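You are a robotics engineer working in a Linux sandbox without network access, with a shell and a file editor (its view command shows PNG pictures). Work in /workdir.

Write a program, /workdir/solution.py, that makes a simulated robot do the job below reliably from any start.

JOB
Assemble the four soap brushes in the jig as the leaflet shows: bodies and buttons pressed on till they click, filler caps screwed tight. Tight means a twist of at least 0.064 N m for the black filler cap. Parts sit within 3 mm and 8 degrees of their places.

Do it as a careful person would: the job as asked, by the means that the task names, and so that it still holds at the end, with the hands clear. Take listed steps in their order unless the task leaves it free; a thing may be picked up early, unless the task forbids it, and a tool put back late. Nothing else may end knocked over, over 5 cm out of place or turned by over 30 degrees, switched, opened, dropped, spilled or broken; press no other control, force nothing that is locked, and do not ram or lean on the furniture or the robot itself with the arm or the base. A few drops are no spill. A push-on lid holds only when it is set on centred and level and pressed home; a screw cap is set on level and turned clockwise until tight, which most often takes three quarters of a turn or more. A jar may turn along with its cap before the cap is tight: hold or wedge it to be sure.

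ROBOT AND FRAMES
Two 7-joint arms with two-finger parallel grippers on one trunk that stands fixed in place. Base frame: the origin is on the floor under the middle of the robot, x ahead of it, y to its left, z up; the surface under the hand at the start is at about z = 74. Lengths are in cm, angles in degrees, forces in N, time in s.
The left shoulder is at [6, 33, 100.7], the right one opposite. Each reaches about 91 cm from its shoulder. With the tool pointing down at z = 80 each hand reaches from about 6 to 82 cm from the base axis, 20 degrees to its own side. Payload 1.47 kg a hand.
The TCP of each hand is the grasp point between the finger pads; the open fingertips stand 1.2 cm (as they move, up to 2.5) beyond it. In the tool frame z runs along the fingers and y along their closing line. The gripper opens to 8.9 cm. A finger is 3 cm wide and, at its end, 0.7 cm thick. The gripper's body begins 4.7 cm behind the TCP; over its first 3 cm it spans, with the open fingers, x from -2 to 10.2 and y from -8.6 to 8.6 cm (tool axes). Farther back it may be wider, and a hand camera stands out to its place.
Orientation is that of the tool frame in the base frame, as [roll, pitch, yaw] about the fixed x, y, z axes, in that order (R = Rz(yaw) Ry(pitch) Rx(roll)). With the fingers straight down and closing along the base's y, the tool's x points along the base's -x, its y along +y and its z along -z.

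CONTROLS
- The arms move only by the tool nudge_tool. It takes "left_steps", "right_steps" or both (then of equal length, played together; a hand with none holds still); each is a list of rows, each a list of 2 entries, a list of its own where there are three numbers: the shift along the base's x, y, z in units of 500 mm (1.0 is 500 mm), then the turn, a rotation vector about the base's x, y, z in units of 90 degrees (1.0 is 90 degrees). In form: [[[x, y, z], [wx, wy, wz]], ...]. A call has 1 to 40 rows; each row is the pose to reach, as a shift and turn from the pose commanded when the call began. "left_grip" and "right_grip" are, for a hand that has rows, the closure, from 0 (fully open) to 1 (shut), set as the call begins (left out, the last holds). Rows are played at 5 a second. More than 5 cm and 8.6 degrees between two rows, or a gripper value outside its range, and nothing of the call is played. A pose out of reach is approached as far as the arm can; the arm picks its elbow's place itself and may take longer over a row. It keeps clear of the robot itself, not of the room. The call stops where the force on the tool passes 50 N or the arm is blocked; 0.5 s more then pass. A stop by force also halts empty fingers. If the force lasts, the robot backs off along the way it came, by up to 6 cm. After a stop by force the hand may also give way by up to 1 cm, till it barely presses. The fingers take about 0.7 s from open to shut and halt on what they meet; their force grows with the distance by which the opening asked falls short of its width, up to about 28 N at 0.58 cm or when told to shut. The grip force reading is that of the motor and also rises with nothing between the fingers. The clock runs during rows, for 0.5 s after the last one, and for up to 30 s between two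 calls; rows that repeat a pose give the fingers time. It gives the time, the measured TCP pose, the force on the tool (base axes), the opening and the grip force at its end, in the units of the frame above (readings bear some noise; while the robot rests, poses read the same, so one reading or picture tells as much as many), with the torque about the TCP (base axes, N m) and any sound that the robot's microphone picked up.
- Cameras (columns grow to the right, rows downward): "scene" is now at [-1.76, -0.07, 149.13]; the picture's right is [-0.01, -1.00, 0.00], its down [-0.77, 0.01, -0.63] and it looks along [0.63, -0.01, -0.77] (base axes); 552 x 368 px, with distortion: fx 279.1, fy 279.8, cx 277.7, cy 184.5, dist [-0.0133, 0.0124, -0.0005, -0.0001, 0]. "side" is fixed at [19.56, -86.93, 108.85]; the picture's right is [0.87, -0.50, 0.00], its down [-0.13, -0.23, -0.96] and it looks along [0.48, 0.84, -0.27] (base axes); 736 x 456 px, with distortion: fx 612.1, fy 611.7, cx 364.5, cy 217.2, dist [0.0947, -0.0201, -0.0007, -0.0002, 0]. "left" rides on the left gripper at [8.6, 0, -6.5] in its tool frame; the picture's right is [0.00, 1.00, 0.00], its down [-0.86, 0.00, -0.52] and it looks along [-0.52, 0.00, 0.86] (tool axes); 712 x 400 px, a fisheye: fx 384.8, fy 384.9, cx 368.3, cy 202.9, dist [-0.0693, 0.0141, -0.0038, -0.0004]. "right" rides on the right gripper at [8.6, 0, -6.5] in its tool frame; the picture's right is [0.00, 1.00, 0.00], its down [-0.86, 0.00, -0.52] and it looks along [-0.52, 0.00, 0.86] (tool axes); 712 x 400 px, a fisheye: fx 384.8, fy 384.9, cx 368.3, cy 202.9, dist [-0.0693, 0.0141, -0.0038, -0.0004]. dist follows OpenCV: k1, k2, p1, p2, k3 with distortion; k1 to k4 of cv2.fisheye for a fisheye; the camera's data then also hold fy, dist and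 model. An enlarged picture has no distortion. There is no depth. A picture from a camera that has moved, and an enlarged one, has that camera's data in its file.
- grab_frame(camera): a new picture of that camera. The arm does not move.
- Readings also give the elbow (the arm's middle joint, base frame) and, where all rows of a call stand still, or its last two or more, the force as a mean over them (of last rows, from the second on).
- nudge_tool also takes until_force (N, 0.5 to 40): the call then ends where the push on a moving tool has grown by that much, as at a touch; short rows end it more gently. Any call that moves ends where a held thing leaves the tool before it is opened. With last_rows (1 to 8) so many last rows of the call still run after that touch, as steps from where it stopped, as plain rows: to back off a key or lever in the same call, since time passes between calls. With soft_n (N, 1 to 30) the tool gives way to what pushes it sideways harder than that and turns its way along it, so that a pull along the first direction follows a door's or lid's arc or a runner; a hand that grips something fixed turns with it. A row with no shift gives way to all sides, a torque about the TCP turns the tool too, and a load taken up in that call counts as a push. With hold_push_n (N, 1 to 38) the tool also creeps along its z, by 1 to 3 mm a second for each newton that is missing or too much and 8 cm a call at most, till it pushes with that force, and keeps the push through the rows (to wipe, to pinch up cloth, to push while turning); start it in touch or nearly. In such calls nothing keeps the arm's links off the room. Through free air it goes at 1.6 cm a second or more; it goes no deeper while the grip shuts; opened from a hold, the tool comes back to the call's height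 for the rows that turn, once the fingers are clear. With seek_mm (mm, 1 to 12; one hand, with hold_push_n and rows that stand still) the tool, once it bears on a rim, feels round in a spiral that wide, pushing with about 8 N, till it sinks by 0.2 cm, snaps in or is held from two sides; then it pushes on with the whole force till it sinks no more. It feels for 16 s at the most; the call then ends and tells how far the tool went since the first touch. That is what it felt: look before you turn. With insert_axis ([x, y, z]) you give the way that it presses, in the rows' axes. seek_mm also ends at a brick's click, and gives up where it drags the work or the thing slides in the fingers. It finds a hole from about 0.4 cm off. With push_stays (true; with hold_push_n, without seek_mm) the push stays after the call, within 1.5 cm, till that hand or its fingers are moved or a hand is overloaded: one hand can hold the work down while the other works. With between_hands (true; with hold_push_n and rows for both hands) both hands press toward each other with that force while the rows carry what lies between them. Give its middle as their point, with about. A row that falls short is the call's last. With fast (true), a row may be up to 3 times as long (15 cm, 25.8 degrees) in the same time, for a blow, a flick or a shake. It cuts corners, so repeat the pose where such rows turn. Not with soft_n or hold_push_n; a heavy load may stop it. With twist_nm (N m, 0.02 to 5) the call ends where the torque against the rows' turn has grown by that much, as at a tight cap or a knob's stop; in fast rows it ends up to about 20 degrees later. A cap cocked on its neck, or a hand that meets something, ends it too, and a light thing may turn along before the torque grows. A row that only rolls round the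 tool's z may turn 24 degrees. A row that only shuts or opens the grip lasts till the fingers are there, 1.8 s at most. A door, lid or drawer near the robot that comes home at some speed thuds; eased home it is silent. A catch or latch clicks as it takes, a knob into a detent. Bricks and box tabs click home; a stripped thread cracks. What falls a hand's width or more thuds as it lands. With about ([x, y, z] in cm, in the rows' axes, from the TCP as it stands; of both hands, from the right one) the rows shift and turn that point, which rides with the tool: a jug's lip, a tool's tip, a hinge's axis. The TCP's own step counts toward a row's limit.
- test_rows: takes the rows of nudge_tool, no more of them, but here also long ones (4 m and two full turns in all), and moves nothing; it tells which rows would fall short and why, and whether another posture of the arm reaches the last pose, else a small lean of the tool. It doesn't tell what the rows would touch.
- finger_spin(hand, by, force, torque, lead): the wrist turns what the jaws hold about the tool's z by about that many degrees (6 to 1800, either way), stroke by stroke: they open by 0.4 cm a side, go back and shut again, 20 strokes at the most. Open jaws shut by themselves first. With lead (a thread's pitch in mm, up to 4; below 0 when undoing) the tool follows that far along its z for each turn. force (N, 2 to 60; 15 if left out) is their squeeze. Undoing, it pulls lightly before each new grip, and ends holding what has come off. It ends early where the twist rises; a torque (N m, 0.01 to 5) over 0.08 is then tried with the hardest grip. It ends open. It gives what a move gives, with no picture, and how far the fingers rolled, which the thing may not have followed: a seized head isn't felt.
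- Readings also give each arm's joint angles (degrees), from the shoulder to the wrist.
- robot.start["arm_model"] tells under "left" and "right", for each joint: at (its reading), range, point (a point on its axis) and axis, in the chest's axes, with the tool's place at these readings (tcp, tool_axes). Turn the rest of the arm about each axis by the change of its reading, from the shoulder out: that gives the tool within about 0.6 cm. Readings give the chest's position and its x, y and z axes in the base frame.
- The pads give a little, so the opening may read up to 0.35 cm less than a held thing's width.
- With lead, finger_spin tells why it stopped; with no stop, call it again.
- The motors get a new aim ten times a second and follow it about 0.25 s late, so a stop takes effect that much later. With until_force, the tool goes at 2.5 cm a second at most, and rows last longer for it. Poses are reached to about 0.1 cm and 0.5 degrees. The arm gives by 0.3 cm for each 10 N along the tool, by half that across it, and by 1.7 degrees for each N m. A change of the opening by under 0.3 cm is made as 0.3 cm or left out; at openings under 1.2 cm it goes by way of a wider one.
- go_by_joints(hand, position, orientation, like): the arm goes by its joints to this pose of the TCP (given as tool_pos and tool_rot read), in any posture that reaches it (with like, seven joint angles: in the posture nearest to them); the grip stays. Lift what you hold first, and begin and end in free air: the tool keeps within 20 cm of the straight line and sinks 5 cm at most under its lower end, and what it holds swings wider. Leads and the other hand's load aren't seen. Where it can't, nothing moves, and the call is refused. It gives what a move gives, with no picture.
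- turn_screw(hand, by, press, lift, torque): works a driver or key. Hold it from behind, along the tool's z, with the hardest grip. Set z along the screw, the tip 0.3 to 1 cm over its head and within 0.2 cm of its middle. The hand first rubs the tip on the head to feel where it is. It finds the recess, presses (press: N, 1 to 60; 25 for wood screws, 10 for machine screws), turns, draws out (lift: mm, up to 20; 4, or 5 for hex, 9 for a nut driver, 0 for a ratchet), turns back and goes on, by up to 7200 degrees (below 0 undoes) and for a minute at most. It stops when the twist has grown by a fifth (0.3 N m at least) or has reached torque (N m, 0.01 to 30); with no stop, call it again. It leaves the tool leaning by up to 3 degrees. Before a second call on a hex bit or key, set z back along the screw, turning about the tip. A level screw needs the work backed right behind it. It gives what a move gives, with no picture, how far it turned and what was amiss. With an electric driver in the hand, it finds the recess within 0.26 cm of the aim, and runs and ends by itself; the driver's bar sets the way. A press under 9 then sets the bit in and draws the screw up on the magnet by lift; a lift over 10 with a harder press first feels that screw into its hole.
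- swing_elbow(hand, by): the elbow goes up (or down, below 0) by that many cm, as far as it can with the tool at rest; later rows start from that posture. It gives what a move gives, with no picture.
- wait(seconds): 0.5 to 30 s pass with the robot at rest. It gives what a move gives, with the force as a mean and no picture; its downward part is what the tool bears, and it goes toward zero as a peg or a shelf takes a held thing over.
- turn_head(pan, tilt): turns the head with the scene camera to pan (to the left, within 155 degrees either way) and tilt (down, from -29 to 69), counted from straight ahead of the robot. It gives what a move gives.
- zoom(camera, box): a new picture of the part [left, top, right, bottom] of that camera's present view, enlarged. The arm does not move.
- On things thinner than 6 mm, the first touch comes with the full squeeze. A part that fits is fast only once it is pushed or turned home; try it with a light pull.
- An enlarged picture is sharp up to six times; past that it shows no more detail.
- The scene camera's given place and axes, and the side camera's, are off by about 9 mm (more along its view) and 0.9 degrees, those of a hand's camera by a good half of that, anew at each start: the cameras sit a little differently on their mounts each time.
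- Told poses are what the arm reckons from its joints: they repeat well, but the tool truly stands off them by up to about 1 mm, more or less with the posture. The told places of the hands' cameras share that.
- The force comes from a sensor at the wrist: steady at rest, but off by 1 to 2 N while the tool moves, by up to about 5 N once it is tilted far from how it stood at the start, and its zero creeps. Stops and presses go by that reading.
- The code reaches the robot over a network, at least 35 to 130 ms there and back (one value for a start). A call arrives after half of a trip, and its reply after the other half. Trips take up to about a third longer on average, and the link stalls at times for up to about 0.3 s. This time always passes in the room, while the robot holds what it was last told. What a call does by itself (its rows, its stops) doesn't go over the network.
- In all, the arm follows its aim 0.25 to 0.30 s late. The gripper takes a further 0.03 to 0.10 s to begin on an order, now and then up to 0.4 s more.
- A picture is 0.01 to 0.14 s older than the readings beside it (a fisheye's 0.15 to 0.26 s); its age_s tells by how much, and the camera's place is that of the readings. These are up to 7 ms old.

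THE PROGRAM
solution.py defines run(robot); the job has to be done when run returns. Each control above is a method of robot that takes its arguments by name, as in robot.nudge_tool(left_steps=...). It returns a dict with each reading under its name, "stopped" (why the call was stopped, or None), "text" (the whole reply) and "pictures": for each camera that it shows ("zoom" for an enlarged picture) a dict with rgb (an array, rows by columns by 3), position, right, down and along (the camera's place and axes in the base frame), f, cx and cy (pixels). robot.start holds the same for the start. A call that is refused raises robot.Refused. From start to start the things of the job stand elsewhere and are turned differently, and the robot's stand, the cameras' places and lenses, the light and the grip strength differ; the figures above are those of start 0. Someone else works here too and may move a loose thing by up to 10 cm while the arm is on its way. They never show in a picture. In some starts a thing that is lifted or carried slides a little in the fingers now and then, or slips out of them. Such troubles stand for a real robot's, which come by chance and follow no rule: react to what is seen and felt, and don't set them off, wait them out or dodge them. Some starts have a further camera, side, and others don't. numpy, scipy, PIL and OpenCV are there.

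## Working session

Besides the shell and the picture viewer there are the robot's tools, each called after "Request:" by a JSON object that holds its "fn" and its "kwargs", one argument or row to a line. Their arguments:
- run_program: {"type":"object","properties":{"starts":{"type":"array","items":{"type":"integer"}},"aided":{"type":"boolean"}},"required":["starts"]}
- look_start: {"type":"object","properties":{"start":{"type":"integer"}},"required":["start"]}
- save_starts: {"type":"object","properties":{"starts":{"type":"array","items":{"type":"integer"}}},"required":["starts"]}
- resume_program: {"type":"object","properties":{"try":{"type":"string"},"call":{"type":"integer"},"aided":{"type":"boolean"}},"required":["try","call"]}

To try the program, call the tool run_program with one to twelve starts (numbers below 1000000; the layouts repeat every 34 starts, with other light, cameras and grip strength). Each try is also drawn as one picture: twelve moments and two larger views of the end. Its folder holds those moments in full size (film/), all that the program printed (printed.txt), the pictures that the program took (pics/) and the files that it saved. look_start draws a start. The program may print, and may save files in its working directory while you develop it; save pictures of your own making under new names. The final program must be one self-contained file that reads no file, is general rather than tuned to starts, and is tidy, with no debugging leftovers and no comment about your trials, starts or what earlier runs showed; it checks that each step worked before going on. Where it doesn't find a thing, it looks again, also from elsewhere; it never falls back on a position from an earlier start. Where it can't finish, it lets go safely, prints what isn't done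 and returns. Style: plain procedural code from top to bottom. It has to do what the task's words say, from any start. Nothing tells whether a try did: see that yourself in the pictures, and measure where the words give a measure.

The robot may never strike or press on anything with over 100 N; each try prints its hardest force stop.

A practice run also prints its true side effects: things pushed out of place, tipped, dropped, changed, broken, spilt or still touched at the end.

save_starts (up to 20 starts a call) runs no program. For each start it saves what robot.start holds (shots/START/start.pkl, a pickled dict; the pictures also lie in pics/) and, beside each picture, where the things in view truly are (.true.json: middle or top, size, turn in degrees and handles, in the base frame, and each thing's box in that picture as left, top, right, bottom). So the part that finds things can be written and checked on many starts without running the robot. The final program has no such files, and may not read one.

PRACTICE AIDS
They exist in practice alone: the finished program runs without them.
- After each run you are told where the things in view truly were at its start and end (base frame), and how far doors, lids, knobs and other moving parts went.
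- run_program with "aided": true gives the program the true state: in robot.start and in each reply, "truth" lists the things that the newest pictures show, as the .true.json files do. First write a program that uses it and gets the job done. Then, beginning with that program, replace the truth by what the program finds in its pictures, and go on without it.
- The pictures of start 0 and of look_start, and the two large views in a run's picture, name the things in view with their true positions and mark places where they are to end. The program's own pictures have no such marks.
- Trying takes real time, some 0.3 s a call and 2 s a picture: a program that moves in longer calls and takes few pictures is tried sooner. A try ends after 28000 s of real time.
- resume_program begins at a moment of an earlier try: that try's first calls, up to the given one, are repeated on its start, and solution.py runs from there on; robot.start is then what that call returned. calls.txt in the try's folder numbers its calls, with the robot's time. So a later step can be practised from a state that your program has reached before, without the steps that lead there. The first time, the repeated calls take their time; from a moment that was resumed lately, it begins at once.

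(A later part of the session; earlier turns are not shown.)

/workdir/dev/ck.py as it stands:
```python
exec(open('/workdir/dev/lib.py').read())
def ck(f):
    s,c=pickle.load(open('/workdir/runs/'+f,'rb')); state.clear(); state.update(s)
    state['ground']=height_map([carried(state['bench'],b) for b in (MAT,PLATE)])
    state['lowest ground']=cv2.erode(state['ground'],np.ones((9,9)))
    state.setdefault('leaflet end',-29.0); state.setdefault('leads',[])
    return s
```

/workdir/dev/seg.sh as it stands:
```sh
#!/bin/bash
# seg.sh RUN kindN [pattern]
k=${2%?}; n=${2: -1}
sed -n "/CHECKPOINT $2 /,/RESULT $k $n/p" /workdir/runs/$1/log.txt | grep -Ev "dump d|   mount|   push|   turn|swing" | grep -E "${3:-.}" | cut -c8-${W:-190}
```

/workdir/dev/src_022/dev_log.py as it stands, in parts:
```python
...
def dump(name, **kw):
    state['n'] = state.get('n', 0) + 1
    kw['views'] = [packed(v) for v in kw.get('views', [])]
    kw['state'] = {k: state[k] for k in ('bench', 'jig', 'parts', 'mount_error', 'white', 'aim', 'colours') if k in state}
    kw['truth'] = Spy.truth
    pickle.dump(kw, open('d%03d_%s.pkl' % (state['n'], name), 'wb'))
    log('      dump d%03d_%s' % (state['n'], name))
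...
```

```bash
cd /workdir; for s in 34:plunger3 36:button2 38:plunger2 38:button3 39:cap3 43:cap2 45:plunger3 49:plunger3; do echo "=== $s";  W=400 dev/seg.sh 022_start${s%:*} ${s#*:} "locate" | grep -E "share 0.[6-9]" | head -3 | cut -c1-190; done; grep -h "FOUND" runs/022_start{34,36,38,39,43,45}/log.txt | grep -E "plunger|button|cap" | cut -c8-260 | sed 's/array//g'
```

```text
=== 34:plunger3
#852 locate plunger white right [ 60.78 -15.64  75.48] 1.70 -> [ 59.58 -15.79  75.51] tilt 89.7 dir 8 yaw 103.7 share 0.79 | err [-0.03 -0.02  0.02] true tilt 90 yaw 8.0
#861 locate plunger white right [ 60.77 -15.62  75.48] 1.70 -> [ 59.59 -15.77  75.6 ] tilt 90.1 dir 8 yaw -82.5 share 0.75 | err [-0.02 -0.    0.1 ] true tilt 90 yaw 8.0
=== 36:button2
#820 locate button orange right [61.23 -6.46 77.42] 1.70 -> [61.25 -6.92 77.98] tilt 137.9 dir 95 yaw 27.0 share 0.69 | err [0.01 0.01 0.3 ] true tilt 135 yaw -78.0
#824 locate button orange right [ 38.27 -26.94  74.83] 1.70 -> [ 38.25 -26.91  74.02] tilt 1.1 dir -54 yaw -37.7 share 0.91 | err [ 0.05 -0.02  0.07] true tilt 0 yaw -90.0
#846 locate button orange right [61.2  -6.49 77.45] 1.70 -> [61.24 -6.9  77.97] tilt 137.8 dir 96 yaw 26.2 share 0.69 | err [-0.    0.04  0.28] true tilt 135 yaw -78.0
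=== 38:plunger2
#741 locate plunger white left [58.18  8.34 77.31] 1.70 -> [58.15  8.3  76.15] tilt 0.0 dir -76 yaw -151.4 share 0.86 | err [-0.05 -0.1   0.05] true tilt 0 yaw 63.0
#748 locate plunger white right [60.03 -6.29 75.51] 1.70 -> [59.72 -5.16 75.67] tilt 92.3 dir -72 yaw 94.2 share 0.77 | err [ 0.08 -0.01  0.12] true tilt 90 yaw -72.0
#826 locate plunger white left [58.15  8.3  77.31] 1.70 -> [58.21  8.34 76.11] tilt 0.2 dir 158 yaw 160.8 share 0.87 | err [ 0.   -0.06  0.01] true tilt 0 yaw 63.0
=== 38:button3
#935 locate plunger white left [58.19  8.32 77.31] 1.70 -> [58.2   8.32 76.09] tilt 0.2 dir -179 yaw -178.0 share 0.87 | err [-0.   -0.08 -0.01] true tilt 0 yaw 63.0
#939 locate button orange left [54.9   8.23 77.21] 1.70 -> [54.97  8.94 77.25] tilt 89.8 dir -98 yaw -8.5 share 0.89 | err [-0.03  0.    0.06] true tilt 87 yaw -100.0
#946 locate button orange right [ 48.96 -16.42  75.11] 1.70 -> [ 49.34 -16.44  74.52] tilt 31.2 dir -177 yaw -139.9 share 0.89 | err [ 0.1  -0.06 -0.02] true tilt 30 yaw 145.0
=== 39:cap3
#1382 locate cap black right [64.93  2.   76.79] 6 -> [65.    4.94 77.69] tilt 176.0 dir 166 yaw 177.6 share 0.66 | err [-7.35  3.65 -4.  ] true tilt 0 yaw -167.0
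#1389 locate cap black left [64.95  4.95 76.79] 1.70 -> [64.9   4.86 77.41] tilt 176.1 dir 136 yaw -13.8 share 0.84 | err [-7.43  3.59 -4.29] true tilt 0 yaw -167.0
#1398 locate cap black left [64.87  4.89 76.79] 1.70 -> [64.94  4.79 77.54] tilt 178.3 dir -143 yaw -172.9 share 0.85 | err [-7.38  3.48 -4.16] true tilt 0 yaw -167.0
=== 43:cap2
#1083 locate cap black right [65.45 -0.88 76.78] 1.70 -> [65.47 -0.87 77.55] tilt 177.6 dir -99 yaw 179.6 share 0.85 | err [-1.93 -3.59 -4.15] true tilt 0 yaw -129.0
#1087 locate cap black right [ 48.5  -31.7   75.08] 1.70 -> [ 49.2  -31.54  75.25] tilt 90.0 dir -169 yaw -78.5 share 0.85 | err [-18.88 -34.38  -5.75] true tilt 0 yaw -129.0
#1189 locate cap black right [65.47 -0.89 76.78] 1.70 -> [65.49 -0.84 77.63] tilt 176.2 dir -107 yaw 170.3 share 0.83 | err [-1.93 -3.58 -4.06] true tilt 0 yaw -129.0
=== 45:plunger3
#788 locate plunger white right [58.31 -2.02 76.67] 1.70 -> [59.43 -2.41 76.68] tilt 91.6 dir 160 yaw 71.3 share 0.72 | err [ 0.01  0.01 -0.06] true tilt 90 yaw 160.0
#797 locate plunger white right [58.31 -1.99 76.67] 1.70 -> [59.41 -2.41 76.7 ] tilt 89.9 dir 160 yaw 70.0 share 0.69 | err [-0.02 -0.   -0.  ] true tilt 90 yaw 160.0
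=== 49:plunger3
#727 FOUND? plunger [(([-15.92, -33.61,  -0.9 ]), 0), (([ -0.21, -15.12,  -0.6 ]), 90), (([-14.93,  -3.31,  -1.5 ]), 90)]
#799 FOUND? plunger [(([ -0.21, -15.12,  -0.6 ]), 90), (([-12.91,  -3.88,  -0.9 ]), 0)]
#888 FOUND? button [(([  1.16, -13.54,   0.65]), 0), (([ -7.5 , -20.53,  -1.45]), 0), (([  2.45, -21.8 ,  -0.55]), 0), (([  2.74, -30.13,  -0.55]), 0)]
#972 FOUND? button [(([  1.21, -13.54,   0.65]), 0), (([ -7.5 , -20.53,  -1.45]), 0)]
#994 FOUND? button [(([  1.21, -13.54,   0.65]), 0), (([-3.91, -7.09,  0.65]), 0)]
#1165 FOUND? cap [(([ -5.44, -32.32,  -0.5 ]), 0), (([ -2.65, -45.68,  -1.4 ]), 180)]
#1258 FOUND? cap [(([-12.63, -19.58,  -1.  ]), 90)]
#1285 FOUND? cap [(([-12.48, -19.73,  -1.4 ]), 0)]
#583 FOUND? plunger [(([ -1.87, -16.72,  -0.  ]), 0), (([  9.19, -17.22,  -0.  ]), 0), (([ -5.74, -16.31,  -0.6 ]), 90)]
#692 FOUND? plunger [(([-21.  ,  -3.91,  -0.9 ]), 0)]
#759 FOUND? button [(([ -9.45, -37.95,  -1.45]), 0), (([-22.88, -26.44,  -1.45]), 0), (([ -8.4 , -16.83,  -1.45]), 0), (([ 0.11, -6.02,  1.15]), 139)]
#962 FOUND? cap [(([  4.11, -43.15,  -1.4 ]), 0), (([  1.46, -21.31,  -0.5 ]), 0), (([ -2.66, -15.6 ,  -0.1 ]), 90)]
#685 FOUND? plunger [(([  7.83, -45.5 ,  -0.9 ]), 0), (([ 2.12, -6.16,  1.2 ]), 0), (([  3.95, -20.79,  -0.6 ]), 90)]
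#774 FOUND? plunger [(([ 2.09, -6.2 ,  1.2 ]), 0), (([-12.94, -12.12,  -0.9 ]), 0)]
#861 FOUND? button [(([-1.16, -6.27,  1.1 ]), 90), (([ -6.96, -22.35,  -0.91]), 35), (([ -7.14, -30.9 ,  -1.  ]), 32), (([ -0.28, -37.46,  -0.55]), 0)]
#1069 FOUND? cap [(([  4.13, -16.03,  -0.5 ]), 0), (([-13.21, -26.4 ,  -1.4 ]), 0), (([-14.99, -39.52,  -1.4 ]), 0)]
#658 FOUND? plunger [(([ -1.23, -12.78,   1.2 ]), 0), (([  6.3 , -28.17,   0.  ]), 0), (([  6.47, -31.19,   0.  ]), 0)]
#754 FOUND? plunger [(([ -1.33, -12.74,   1.2 ]), 0)]
#826 FOUND? button [(([-14.9 , -41.46,  -1.45]), 0), (([-12.68, -26.08,  -1.45]), 0), (([  0.79, -31.67,  -0.55]), 0), (([-21.46,   9.24,  -1.45]), 180)]
#909 FOUND? button [(([-21.46,   9.24,  -1.45]), 180), (([ -7.73, -11.93,  -1.45]), 180)]
#933 FOUND? button [(([-21.46,   9.24,  -1.45]), 180), (([-12.52, -23.75,  -1.  ]), 90)]
#956 FOUND? button [(([-21.46,   9.24,  -1.45]), 180), (([-12.69, -23.93,  -1.45]), 0)]
#1027 FOUND? button [(([-12.39, -23.93,  -1.  ]), 90)]
#1050 FOUND? button [(([-13.08, -24.06,  -1.44]), 7)]
#1219 FOUND? cap [(([  1.72, -27.12,  -0.5 ]), 0), (([  1.41, -36.53,  -0.5 ]), 0)]
#576 FOUND? plunger [(([-10.84, -38.63,  -0.9 ]), 0), (([  0.86, -15.  ,   0.  ]), 0), (([ -7.16, -34.37,  -0.9 ]), 0)]
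#730 FOUND? button [(([  4.04, -46.1 ,  -1.45]), 0), (([  1.79, -19.55,  -0.55]), 0), (([ -4.84, -25.34,  -0.55]), 0), (([-17.71,   9.85,  -1.  ]), 90)]
#819 FOUND? button [(([-17.71,   9.85,  -1.  ]), 90), (([-24.5 , -15.39,  -1.  ]), 90)]
#844 FOUND? button [(([-12.79,  -7.86,  -1.45]), 0), (([-24.5 , -15.39,  -1.  ]), 90)]
#892 FOUND? button [(([-13.19,  -0.42,  -1.45]), 0)]
#1007 FOUND? cap [(([ 9.41, -0.29,  0.7 ]), 180), (([-15.5 , -20.96,  -1.4 ]), 0), (([ -7.54, -31.12,  -1.  ]), 90)]
#1116 FOUND? cap [(([ 9.42, -0.31,  0.7 ]), 180), (([-12.66,  -7.53,  -1.4 ]), 0)]
#690 FOUND? plunger [(([-18.67, -38.66,  -0.9 ]), 0), (([-2.71, -6.58,  0.6 ]), 90), (([ -2.7 , -34.65,   0.  ]), 0)]
#832 FOUND? button [(([ -9.27, -41.6 ,  -1.45]), 0), (([-19.76, -21.56,  -1.45]), 0), (([-2.82,  6.58,  0.65]), 0), (([ -2.32, -31.13,  -0.55]), 0)]
#917 FOUND? button [(([ -5.  , -14.88,  -0.55]), 0), (([-2.82,  6.58,  0.65]), 0)]
#1065 FOUND? cap [(([ -1.29, -25.42,  -0.5 ]), 0), (([  9.32, -41.64,  -0.5 ]), 0), (([-13.98,  -3.32,  -1.4 ]), 180)]
```

```bash
cd /workdir; W=185 dev/seg.sh 022_start49 plunger1 | grep -v stage | head -24; W=185 dev/seg.sh 022_start49 plunger2 | grep -v stage | head -30; cat dev/x17.py; cat dev/drops.py; cat dev/build.sh
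```

```text
#633 CHECKPOINT plunger1 call 633 real 2501 pics 139
#633 PLAN plunger 1 right cost 0.02 True [ 64.8  -38.91  76.08] tool 0.00 point [0.  0.  1.8] in tool [0.   0.   1.93]
#635 hover plunger right [ 64.76 -38.91  74.88] tilt 0.0 dir 45 yaw 40.7 moved [-0.04  0.   -0.  ] share 0.83 | err [-0.04 -0.01 -0.02] true tilt 0 yaw -158.0
#637 down False [ 0.04  0.03 -0.  ] [-0.1  0.   0.1]
#638 shut 1.2 28.0 [-0.2  0.2  0.1]
#640 DROP plunger [-2.85 -2.1 ] height 6.20
#643       HEARD heard: thud
#643 LOST plunger [58.2  -2.6  85.97] None 0.0
#650 survey [('pad', 0), ('body', 0), ('plunger', 2), ('button', 4), ('cap', 11)]
#655 locate plunger white right [58.16 -2.62 77.28] 1.70 -> [56.86 -2.44 78.14] tilt 89.3 dir -90 yaw -0.4 share 0.14 | err [ -4.44 -13.04  -1.75] true tilt 1 yaw 11.0
#657 locate plunger white right [58.16 -2.62 77.28] 1.70 -> [58.1  -2.53 78.65] tilt 172.4 dir -45 yaw -3.8 share -0.10 | err [ -3.09 -12.04  -2.44] true tilt 1 yaw 11.0
#657 FOUND? plunger [(array([ -5.83, -35.59,  -0.  ]), 0), (array([  3.05, -18.02,  -0.  ]), 0)]
#657 PLAN plunger 1 right cost 0.02 True [ 64.08 -18.52  76.08] tool 0.00 point [0.  0.  1.8] in tool [0.   0.   1.93]
#659 hover plunger right [ 64.1  -18.5   74.88] tilt 0.0 dir 51 yaw 2.4 moved [ 0.03  0.02 -0.  ] share 0.84 | err [ 0.   -0.   -0.02] true tilt 0 yaw 2.0
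#661 down False [ 0.01 -0.07 -0.04] [ 0.4 -0.5 -0.1]
#662 shut 1.2 27.6 [ 0.1 -0.2 -0.1]
#665 in hand [57.56  0.82 81.71] tilt 0.6 dir 42 yaw 30.0 moved [-0.02  0.02  0.01] share 0.77 | err [-0.03  0.03  0.01] true tilt 0 yaw 14.0
#665 support [61.23  2.94 78.28] tilt 0.0 dir 11 yaw -0.1 moved [ 0.21  0.14 -0.  ] share 0.87 | err [-0.02  0.03  0.08] true tilt 0 yaw 0.0
#667   above | plunger [61.2, 2.9, 81.8] tilt 1 yaw 14.0
#672 peck plunger (0, 0) height 1.28 gave way [0.04 0.05] 4.50
#680 seated? [61.3   2.94 79.31] tilt 0.2 dir -143 yaw 30.0 off [ 0.04 -0.06  0.02] share 0.90 | err [-0.   -0.06  0.01] true tilt 1 yaw 14.0
#696 pressed right 22 [-2.33 -0.62 21.09] height -0.09 True | plunger [61.3, 2.9, 79.8] tilt 0 yaw 14.0
#698 RESULT plunger 1 True
#698 CHECKPOINT plunger2 call 698 real 2683 pics 148
#698 PLAN plunger 2 right cost 0.02 True [ 55.2  -36.1   76.08] tool 0.00 point [0.  0.  1.8] in tool [0.   0.   1.93]
#700 hover plunger right [ 55.2  -36.09  74.88] tilt 0.0 dir 44 yaw 16.2 moved [ 0.    0.01 -0.  ] share 0.84 | err [-0.    0.01 -0.02] true tilt 0 yaw 125.0
#702 down False [-0.02 -0.04 -0.04] [-0.1  0.3  0.1]
#703 shut 1.16 27.5 [0.  0.3 0.1]
#706 in hand [57.57 -5.81 81.7 ] tilt 0.8 dir 49 yaw 29.9 moved [-0.03  0.01  0.02] share 0.79 | err [-0.01 -0.    0.1 ] true tilt 0 yaw 154.0
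#706 support [61.24 -3.94 78.28] tilt 0.0 dir 27 yaw 0.1 moved [ 0.22 -0.13  0.  ] share 0.87 | err [-0.01 -0.02  0.08] true tilt 0 yaw 0.0
#708   above | plunger [61.3, -3.9, 81.7] tilt 1 yaw 154.0
#713 peck plunger (0, 0) height 1.29 gave way [0.06 0.03] 4.50
#722 seated? [61.31 -3.93 79.28] tilt 0.3 dir -145 yaw 30.0 off [ 0.02 -0.01  0.05] share 0.90 | err [ 0.   -0.03  0.08] true tilt 1 yaw 154.0
#736 pressed right 22 [-3.31  0.2  21.2 ] height -0.10 True | plunger [61.3, -3.9, 79.8] tilt 0 yaw 154.0
#738 RESULT plunger 2 True
exec(open('/workdir/dev/pv.py').read())
a=sys.argv[2]; s,c=a.split(':'); run='%s_start%s'%(sys.argv[1],s); views,part,slack,l=locate_case(run,int(c))
pose,share=pickle.load(open('/tmp/fit_%s_%s.pkl'%(run,c),'rb'))
part.update(pose=settled(part,pose),measured=True); state['parts'].append(part); kind=part['kind']
holds,points,widths,ins=holds_of(kind); maps=obstacles(part); own=obstacles()[1]
for hand in HANDS:
    P=part['pose']@SPINS[kind]@holds[:,None]; st=strain(hand,P); I=np.argwhere(np.isfinite(st)); R=[]
    for w in set(widths):
        J=I[widths[I[:,0]]==w]; Q=P[tuple(J.T)]
        if len(J): R+=list(zip(clearance(Q,finger_points(w,w+FINGER_GAP),maps[0]),clearance(Q,hand_points(w+FINGER_GAP),own),J[:,0],angle_between(Q[:,:3,2],-UP),heading(Q[:,:3,1])))
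    R.sort(key=lambda r:-min(r[0]-0.14,r[1]-0.3)); print(hand,len(R))
    rest=resting_options(kind,holds,widths)[2]
    for r in R[:8]: print('  fingers %.2f hand %.2f'%r[:2],points[r[2]],widths[r[2]],'ins %.1f lean %.0f closing %.0f rest %.1f'%(ins[r[2]],r[3],r[4],rest[r[2]]))

DROPS = {('pad', 0), ('pad', 2), ('body', 0), ('body', 2), ('body', 3), ('plunger', 1), ('button', 0), ('button', 2), ('cap', 1)}
_carry, _fit2 = carry, fit_part
def fit_part(kind, station):
    state['station'] = station
    return _fit2(kind, station)
def carry(plan, goal):
    hand, part = plan['hand'], plan['part']; key = (part['kind'], state['station'])
    if key in DROPS and plan['direct'] and key not in state.setdefault('dropped', set()):
        state['dropped'].add(key)
        rng = np.random.default_rng(int(abs(tool_pose(hand)[0, 3]) * 1000))
        way = between(hand, state['aim'][hand], goal, step=0.5)
        local = [carried(inverse(state['bench']) @ p @ part['grasp'], MIDDLE[part['kind']]) for p in way]
        over = range(int(len(way) * (0.15 if part['kind'] == 'body' else 0.45)), len(way))
        i = over[rng.integers(len(over))]
        p = shifted(way[i], UP * (max(goal[2, 3], way[i][2, 3]) + 0.6 - way[i][2, 3]))
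        if _carry(plan, p):
            log('DROP', part['kind'], local[i][:2], 'height', carried(inverse(state['bench']) @ p @ part['grasp'], [0, 0, 0])[2])
            set_width(hand, plan['width'] + 1.5); set_width(hand, plan['width'] + 1.5); set_width(hand, 0)
        return False
    return _carry(plan, goal)
_fa = find_again
def find_again(part, slack=None):
    _fa(part, slack)
    log('FOUND?', part['kind'], [(carried(inverse(state['bench']), middle_of(p)), round(float(angle_between(p['pose'][:3, 2], UP)))) for p in loose(part['kind'], part['colour'])])
#!/bin/bash
# usage: [RESUME=run/c_x.pkl] [STOP=kindN] [ALL=1] [EXP=file] build.sh
cd /workdir
cat src/[0-9]*.py src/dev_log.py $EXP > solution.py
R=None; [ -n "$RESUME" ] && R="'/workdir/runs/$RESUME'"
echo "RESUME = $R; STOP_AT = '$STOP'; DUMP_ALL = ${ALL:-0}" >> solution.py
python -m py_compile solution.py && python -m pyflakes solution.py 2>/dev/null
[ -n "$RESUME" ] && python -c "import pickle;print('resume at call',pickle.load(open('/workdir/runs/$RESUME','rb'))[1])"
exit 0
```

```bash
cd /workdir; cat dev/pv.py dev/x11.py; python dev/x11.py 022 34:852; python dev/x17.py 022 34:852
```

```text
exec(open('/workdir/dev/ck.py').read())
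import re,json,copy
def zooms(run):
    d='/workdir/runs/%s/'%run
    calls=[int(l.split()[0]) for l in open(d+'calls.txt') if l.split()[-1]=='zoom']
    P=sorted(glob.glob(d+'pics/*_zoom.png'),key=lambda f:int(os.path.basename(f).split('_')[0]))
    assert len(calls)==len(P),(len(calls),len(P))
    return dict(zip(calls,P))
def zview(f,cam):
    p=json.load(open(f[:-4]+'.json')); p['rgb']=cv2.imread(f)[...,::-1]
    return view_of(cam,p)
def locate_case(run,call):
    """state at the checkpoint before, the part and views of the locate that was logged at this call"""
    L=open('/workdir/runs/%s/log.txt'%run).read().split('\n'); name='pad0'
    for i,l in enumerate(L):
        if 'CHECKPOINT' in l: name=l.split()[3]
        if re.search(r'#%d locate'%call,l): break
    ck('%s/c_%s.pkl'%(run,name))
    m=re.search(r'locate (\w+) (\w+) (\w+) \[(.*?)\] (\S+)',l); kind,colour,hand=m.group(1,2,3); place=np.array(m.group(4).split(),float)
    prev=[x for x in L[:i] if ' locate ' in x][-1:]
    n=3 if prev and m.group(0) in prev[0] and call-int(re.search(r'#(\d+)',prev[0]).group(1))<=3 else 2
    views=[]
    if os.path.isdir('/workdir/runs/%s/pics'%run) and glob.glob('/workdir/runs/%s/pics/*_zoom.png'%run):
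        Z=zooms(run); cs=[c for c in sorted(Z) if c<=call][-n:]
        views=[zview(Z[c],hand) for c in cs]
    part=new_part(kind,colour,place); part['pose'][2,3]+=place[2]-middle_of(part)[2]
    state['parts']=[p for p in state['parts'] if p['placed'] or kind in ROUND and p['kind']!=kind or kind not in ROUND and (p['kind'],p['colour'])!=(kind,colour)]
    return views,part,float(m.group(5)),l
def tile(im,text,n=300):
    h,w=im.shape[:2]; k=max(h,w); im=cv2.resize(np.pad(im,((0,k-h),(0,k-w),(0,0))),(n,n),interpolation=cv2.INTER_AREA); cv2.putText(im,text,(4,20),0,0.6,(0,255,255),2); return im
exec(open('/workdir/dev/pv.py').read())
ims=[]
def log(*a): print(*[('%.2f'%x if isinstance(x,(float,np.floating)) else x) for x in a])
for a in sys.argv[2:]:
    s,c=a.split(':'); views,part,slack,l=locate_case('%s_start%s'%(sys.argv[1],s),int(c))
    t=time.time(); pose,share=fit_loose(views,part,float(os.environ.get('SLACK',slack)))
    m=re.search(r'-> \[(.*?)\] tilt (\S+) dir (\S+) yaw (\S+)',l)
    print(a,part['kind'],'%.0fs'%(time.time()-t),desc(pose),'share %.2f'%share,'|',l.split('|')[-1][-28:])
    model=model_of(part['kind'],part['colour'])
    ims+=[tile(overlay(v,model,pose,crop=(carried(pose,MIDDLE[part['kind']]),LOOKS[part['kind']][0]*1.15),size=300,col=(255,0,0) if part['colour']=='pink' else (0,0,255)),a) for v in views]+[np.zeros((300,300,3),np.uint8)]*(3-len(views))
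mont(ims,os.environ.get('OUT','/tmp/v.png'),6,300)
   stage 5 6.13 0.80 [ 59.58 -15.77  75.48] tilt 89.4 dir 8 yaw 99.5
34:852 plunger 2s [ 59.58 -15.77  75.48] tilt 89.4 dir 8 yaw 99.5 share 0.80 |   0.02] true tilt 90 yaw 8.0Traceback (most recent call last):
  File "/workdir/dev/x17.py", line 3, in <module>
    pose,share=pickle.load(open('/tmp/fit_%s_%s.pkl'%(run,c),'rb'))
                           ~~~~^^^^^^^^^^^^^^^^^^^^^^^^^^^^^^^^^^^
FileNotFoundError: [Errno 2] No such file or directory: '/tmp/fit_022_start34_852.pkl'
```

```bash
cd /workdir; W=185 dev/seg.sh 022_start51 body3 | grep -v stage | head -24
```

```text
#408 CHECKPOINT body3 call 408 real 2072 pics 113
#408 PLAN body 3 left cost 0.62 True [61.3  34.69 75.93] tool 0.00 point [0.  0.  1.2] in tool [0.   0.   1.89]
#410 hover body left [56.02 34.62 74.92] tilt 0.0 dir -177 yaw 0.1 moved [ 0.01 -0.05 -0.01] share 0.88 | err [-0.03 -6.07  0.03] true tilt 0 yaw 0.0
#412 down False [ 0.   -0.02 -0.02] [-0.2  0.   0. ]
#413 shut 3.4 27.7 [-0.7  0.  -0. ]
#415 DROP body [4.21 8.65] height 6.97
#418 LOST body [54.92 18.21 86.15] None 0.0
#425 survey [('pad', 0), ('body', 3), ('plunger', 6), ('button', 4), ('cap', 8)]
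#430 locate body yellow left [60.22 18.21 77.13] 1.70 -> [54.56 17.03 77.98] tilt 88.5 dir -89 yaw 0.6 share 0.94 | err [-1.58  2.88 -1.72] true tilt 0 yaw 0.0
#430 FOUND? body [(array([3.84, 6.54, 1.71]), 90)]
#430 NO PLAN body 3 1
#434 survey [('pad', 0), ('body', 3), ('plunger', 6), ('button', 5), ('cap', 8)]
#439 locate body yellow left [59.87 16.08 77.84] 1.70 -> [54.47 16.99 77.95] tilt 90.0 dir -89 yaw 1.2 share 0.83 | err [-1.65  2.91 -1.65] true tilt 0 yaw 0.0
#439 NO PLAN body 3 1
#439 RESULT body 3 False
#563 CHECKPOINT body3 call 563 real 2564 pics 138
#563 NO PLAN body 3 1
#567 survey [('pad', 0), ('body', 1), ('plunger', 4), ('button', 5), ('cap', 8)]
#572 locate body yellow left [59.79 16.11 77.87] 1.70 -> [54.5  17.1  78.05] tilt 95.5 dir -90 yaw 0.5 share 0.73 | err [-1.64  2.95 -1.78] true tilt 0 yaw 0.0
#572 NO PLAN body 3 1
#572 RESULT body 3 False
```

```bash
cd /workdir; cat > /tmp/p.py <<'E'
import re
s=open('/workdir/dev/x11.py').read()
if 'pickle.dump' not in s:
    s=s.replace("    m=re.search","    pickle.dump((pose,share),open('/tmp/fit_%s_start%s_%s.pkl'%(sys.argv[1],s,c),'wb'))\n    m=re.search",1)
    open('/workdir/dev/x11.py','w').write(s)
E
python /tmp/p.py; python dev/x11.py 022 34:852 51:430; python dev/x17.py 022 34:852;  python dev/x17.py 022 51:430
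```

```text
   stage 5 6.13 0.80 [ 59.58 -15.77  75.48] tilt 89.4 dir 8 yaw 99.5
34:852 plunger 2s [ 59.58 -15.77  75.48] tilt 89.4 dir 8 yaw 99.5 share 0.80 |   0.02] true tilt 90 yaw 8.0
   stage 5 48.76 0.46 [54.44 16.   78.99] tilt 169.5 dir 80 yaw 3.2
   stage 12 104.72 0.94 [54.46 16.99 77.88] tilt 88.6 dir -89 yaw 0.6
51:430 body 18s [54.46 16.99 77.88] tilt 88.6 dir -89 yaw 0.6 share 0.94 | 8 -1.72] true tilt 0 yaw 0.0
left 7701
  fingers -0.09 hand 1.67 [0.  0.  1.2] 2.4 ins 3.4 lean 15 closing -172 rest 18.0
  fingers -0.09 hand 1.67 [0.  0.  1.2] 2.4 ins 3.4 lean 15 closing -172 rest 18.0
  fingers -0.09 hand 1.67 [0.  0.  1.2] 2.4 ins 3.4 lean 15 closing -172 rest 18.0
  fingers -0.09 hand 1.67 [0.  0.  1.2] 2.4 ins 3.4 lean 15 closing -172 rest 18.0
  fingers -0.09 hand 1.67 [0.  0.  1.2] 2.4 ins 3.4 lean 15 closing -172 rest 18.0
  fingers -0.12 hand 1.42 [0.  0.  1.2] 2.4 ins 3.4 lean 20 closing -172 rest 18.0
  fingers -0.12 hand 1.42 [0.  0.  1.2] 2.4 ins 3.4 lean 20 closing -172 rest 18.0
  fingers -0.12 hand 1.42 [0.  0.  1.2] 2.4 ins 3.4 lean 20 closing -172 rest 18.0
right 11255
  fingers -0.09 hand 1.67 [0.  0.  1.2] 2.4 ins 3.4 lean 15 closing -172 rest 18.0
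  fingers -0.09 hand 1.67 [0.  0.  1.2] 2.4 ins 3.4 lean 15 closing -172 rest 18.0
  fingers -0.09 hand 1.67 [0.  0.  1.2] 2.4 ins 3.4 lean 15 closing -172 rest 18.0
  fingers -0.09 hand 1.67 [0.  0.  1.2] 2.4 ins 3.4 lean 15 closing -172 rest 18.0
  fingers -0.09 hand 1.67 [0.  0.  1.2] 2.4 ins 3.4 lean 15 closing -172 rest 18.0
  fingers -0.09 hand 0.89 [0.  0.  1.2] 2.4 ins 4.3 lean 35 closing -172 rest 18.0
  fingers -0.09 hand 0.89 [0.  0.  1.2] 2.4 ins 4.3 lean 35 closing -172 rest 18.0
  fingers -0.09 hand 0.89 [0.  0.  1.2] 2.4 ins 4.3 lean 35 closing -172 rest 18.0
left 3908
  fingers -1.15 hand 5.00 [-1.4  0.9  1. ] 2.0 ins 9.3 lean 54 closing -89 rest 19.9
  fingers -1.15 hand 3.53 [-1.4  0.9  1. ] 2.0 ins 9.4 lean 54 closing -89 rest 19.9
  fingers -1.18 hand 5.38 [-1.4  0.9  1. ] 2.0 ins 9.3 lean 49 closing -89 rest 19.6
  fingers -1.18 hand 3.62 [-1.4  0.9  1. ] 2.0 ins 9.4 lean 49 closing -89 rest 19.6
  fingers -1.22 hand 2.64 [-1.4  0.9  1. ] 2.0 ins 9.3 lean 44 closing -89 rest 19.3
  fingers -1.22 hand 3.67 [-1.4  0.9  1. ] 2.0 ins 9.4 lean 44 closing -89 rest 19.3
  fingers -1.23 hand 4.52 [-1.4  0.9  1. ] 2.0 ins 9.5 lean 54 closing -89 rest 19.9
  fingers -1.25 hand 2.76 [-1.4  0.9  1. ] 2.0 ins 9.3 lean 39 closing -89 rest 19.0
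right 3736
  fingers -1.15 hand 5.00 [-1.4  0.9  1. ] 2.0 ins 9.3 lean 54 closing -89 rest 19.9
  fingers -1.15 hand 3.53 [-1.4  0.9  1. ] 2.0 ins 9.4 lean 54 closing -89 rest 19.9
  fingers -1.18 hand 5.38 [-1.4  0.9  1. ] 2.0 ins 9.3 lean 49 closing -89 rest 19.6
  fingers -1.18 hand 3.62 [-1.4  0.9  1. ] 2.0 ins 9.4 lean 49 closing -89 rest 19.6
  fingers -1.22 hand 2.64 [-1.4  0.9  1. ] 2.0 ins 9.3 lean 44 closing -89 rest 19.3
  fingers -1.22 hand 3.67 [-1.4  0.9  1. ] 2.0 ins 9.4 lean 44 closing -89 rest 19.3
  fingers -1.23 hand 4.52 [-1.4  0.9  1. ] 2.0 ins 9.5 lean 54 closing -89 rest 19.9
  fingers -1.25 hand 2.76 [-1.4  0.9  1. ] 2.0 ins 9.3 lean 39 closing -89 rest 19.0
```

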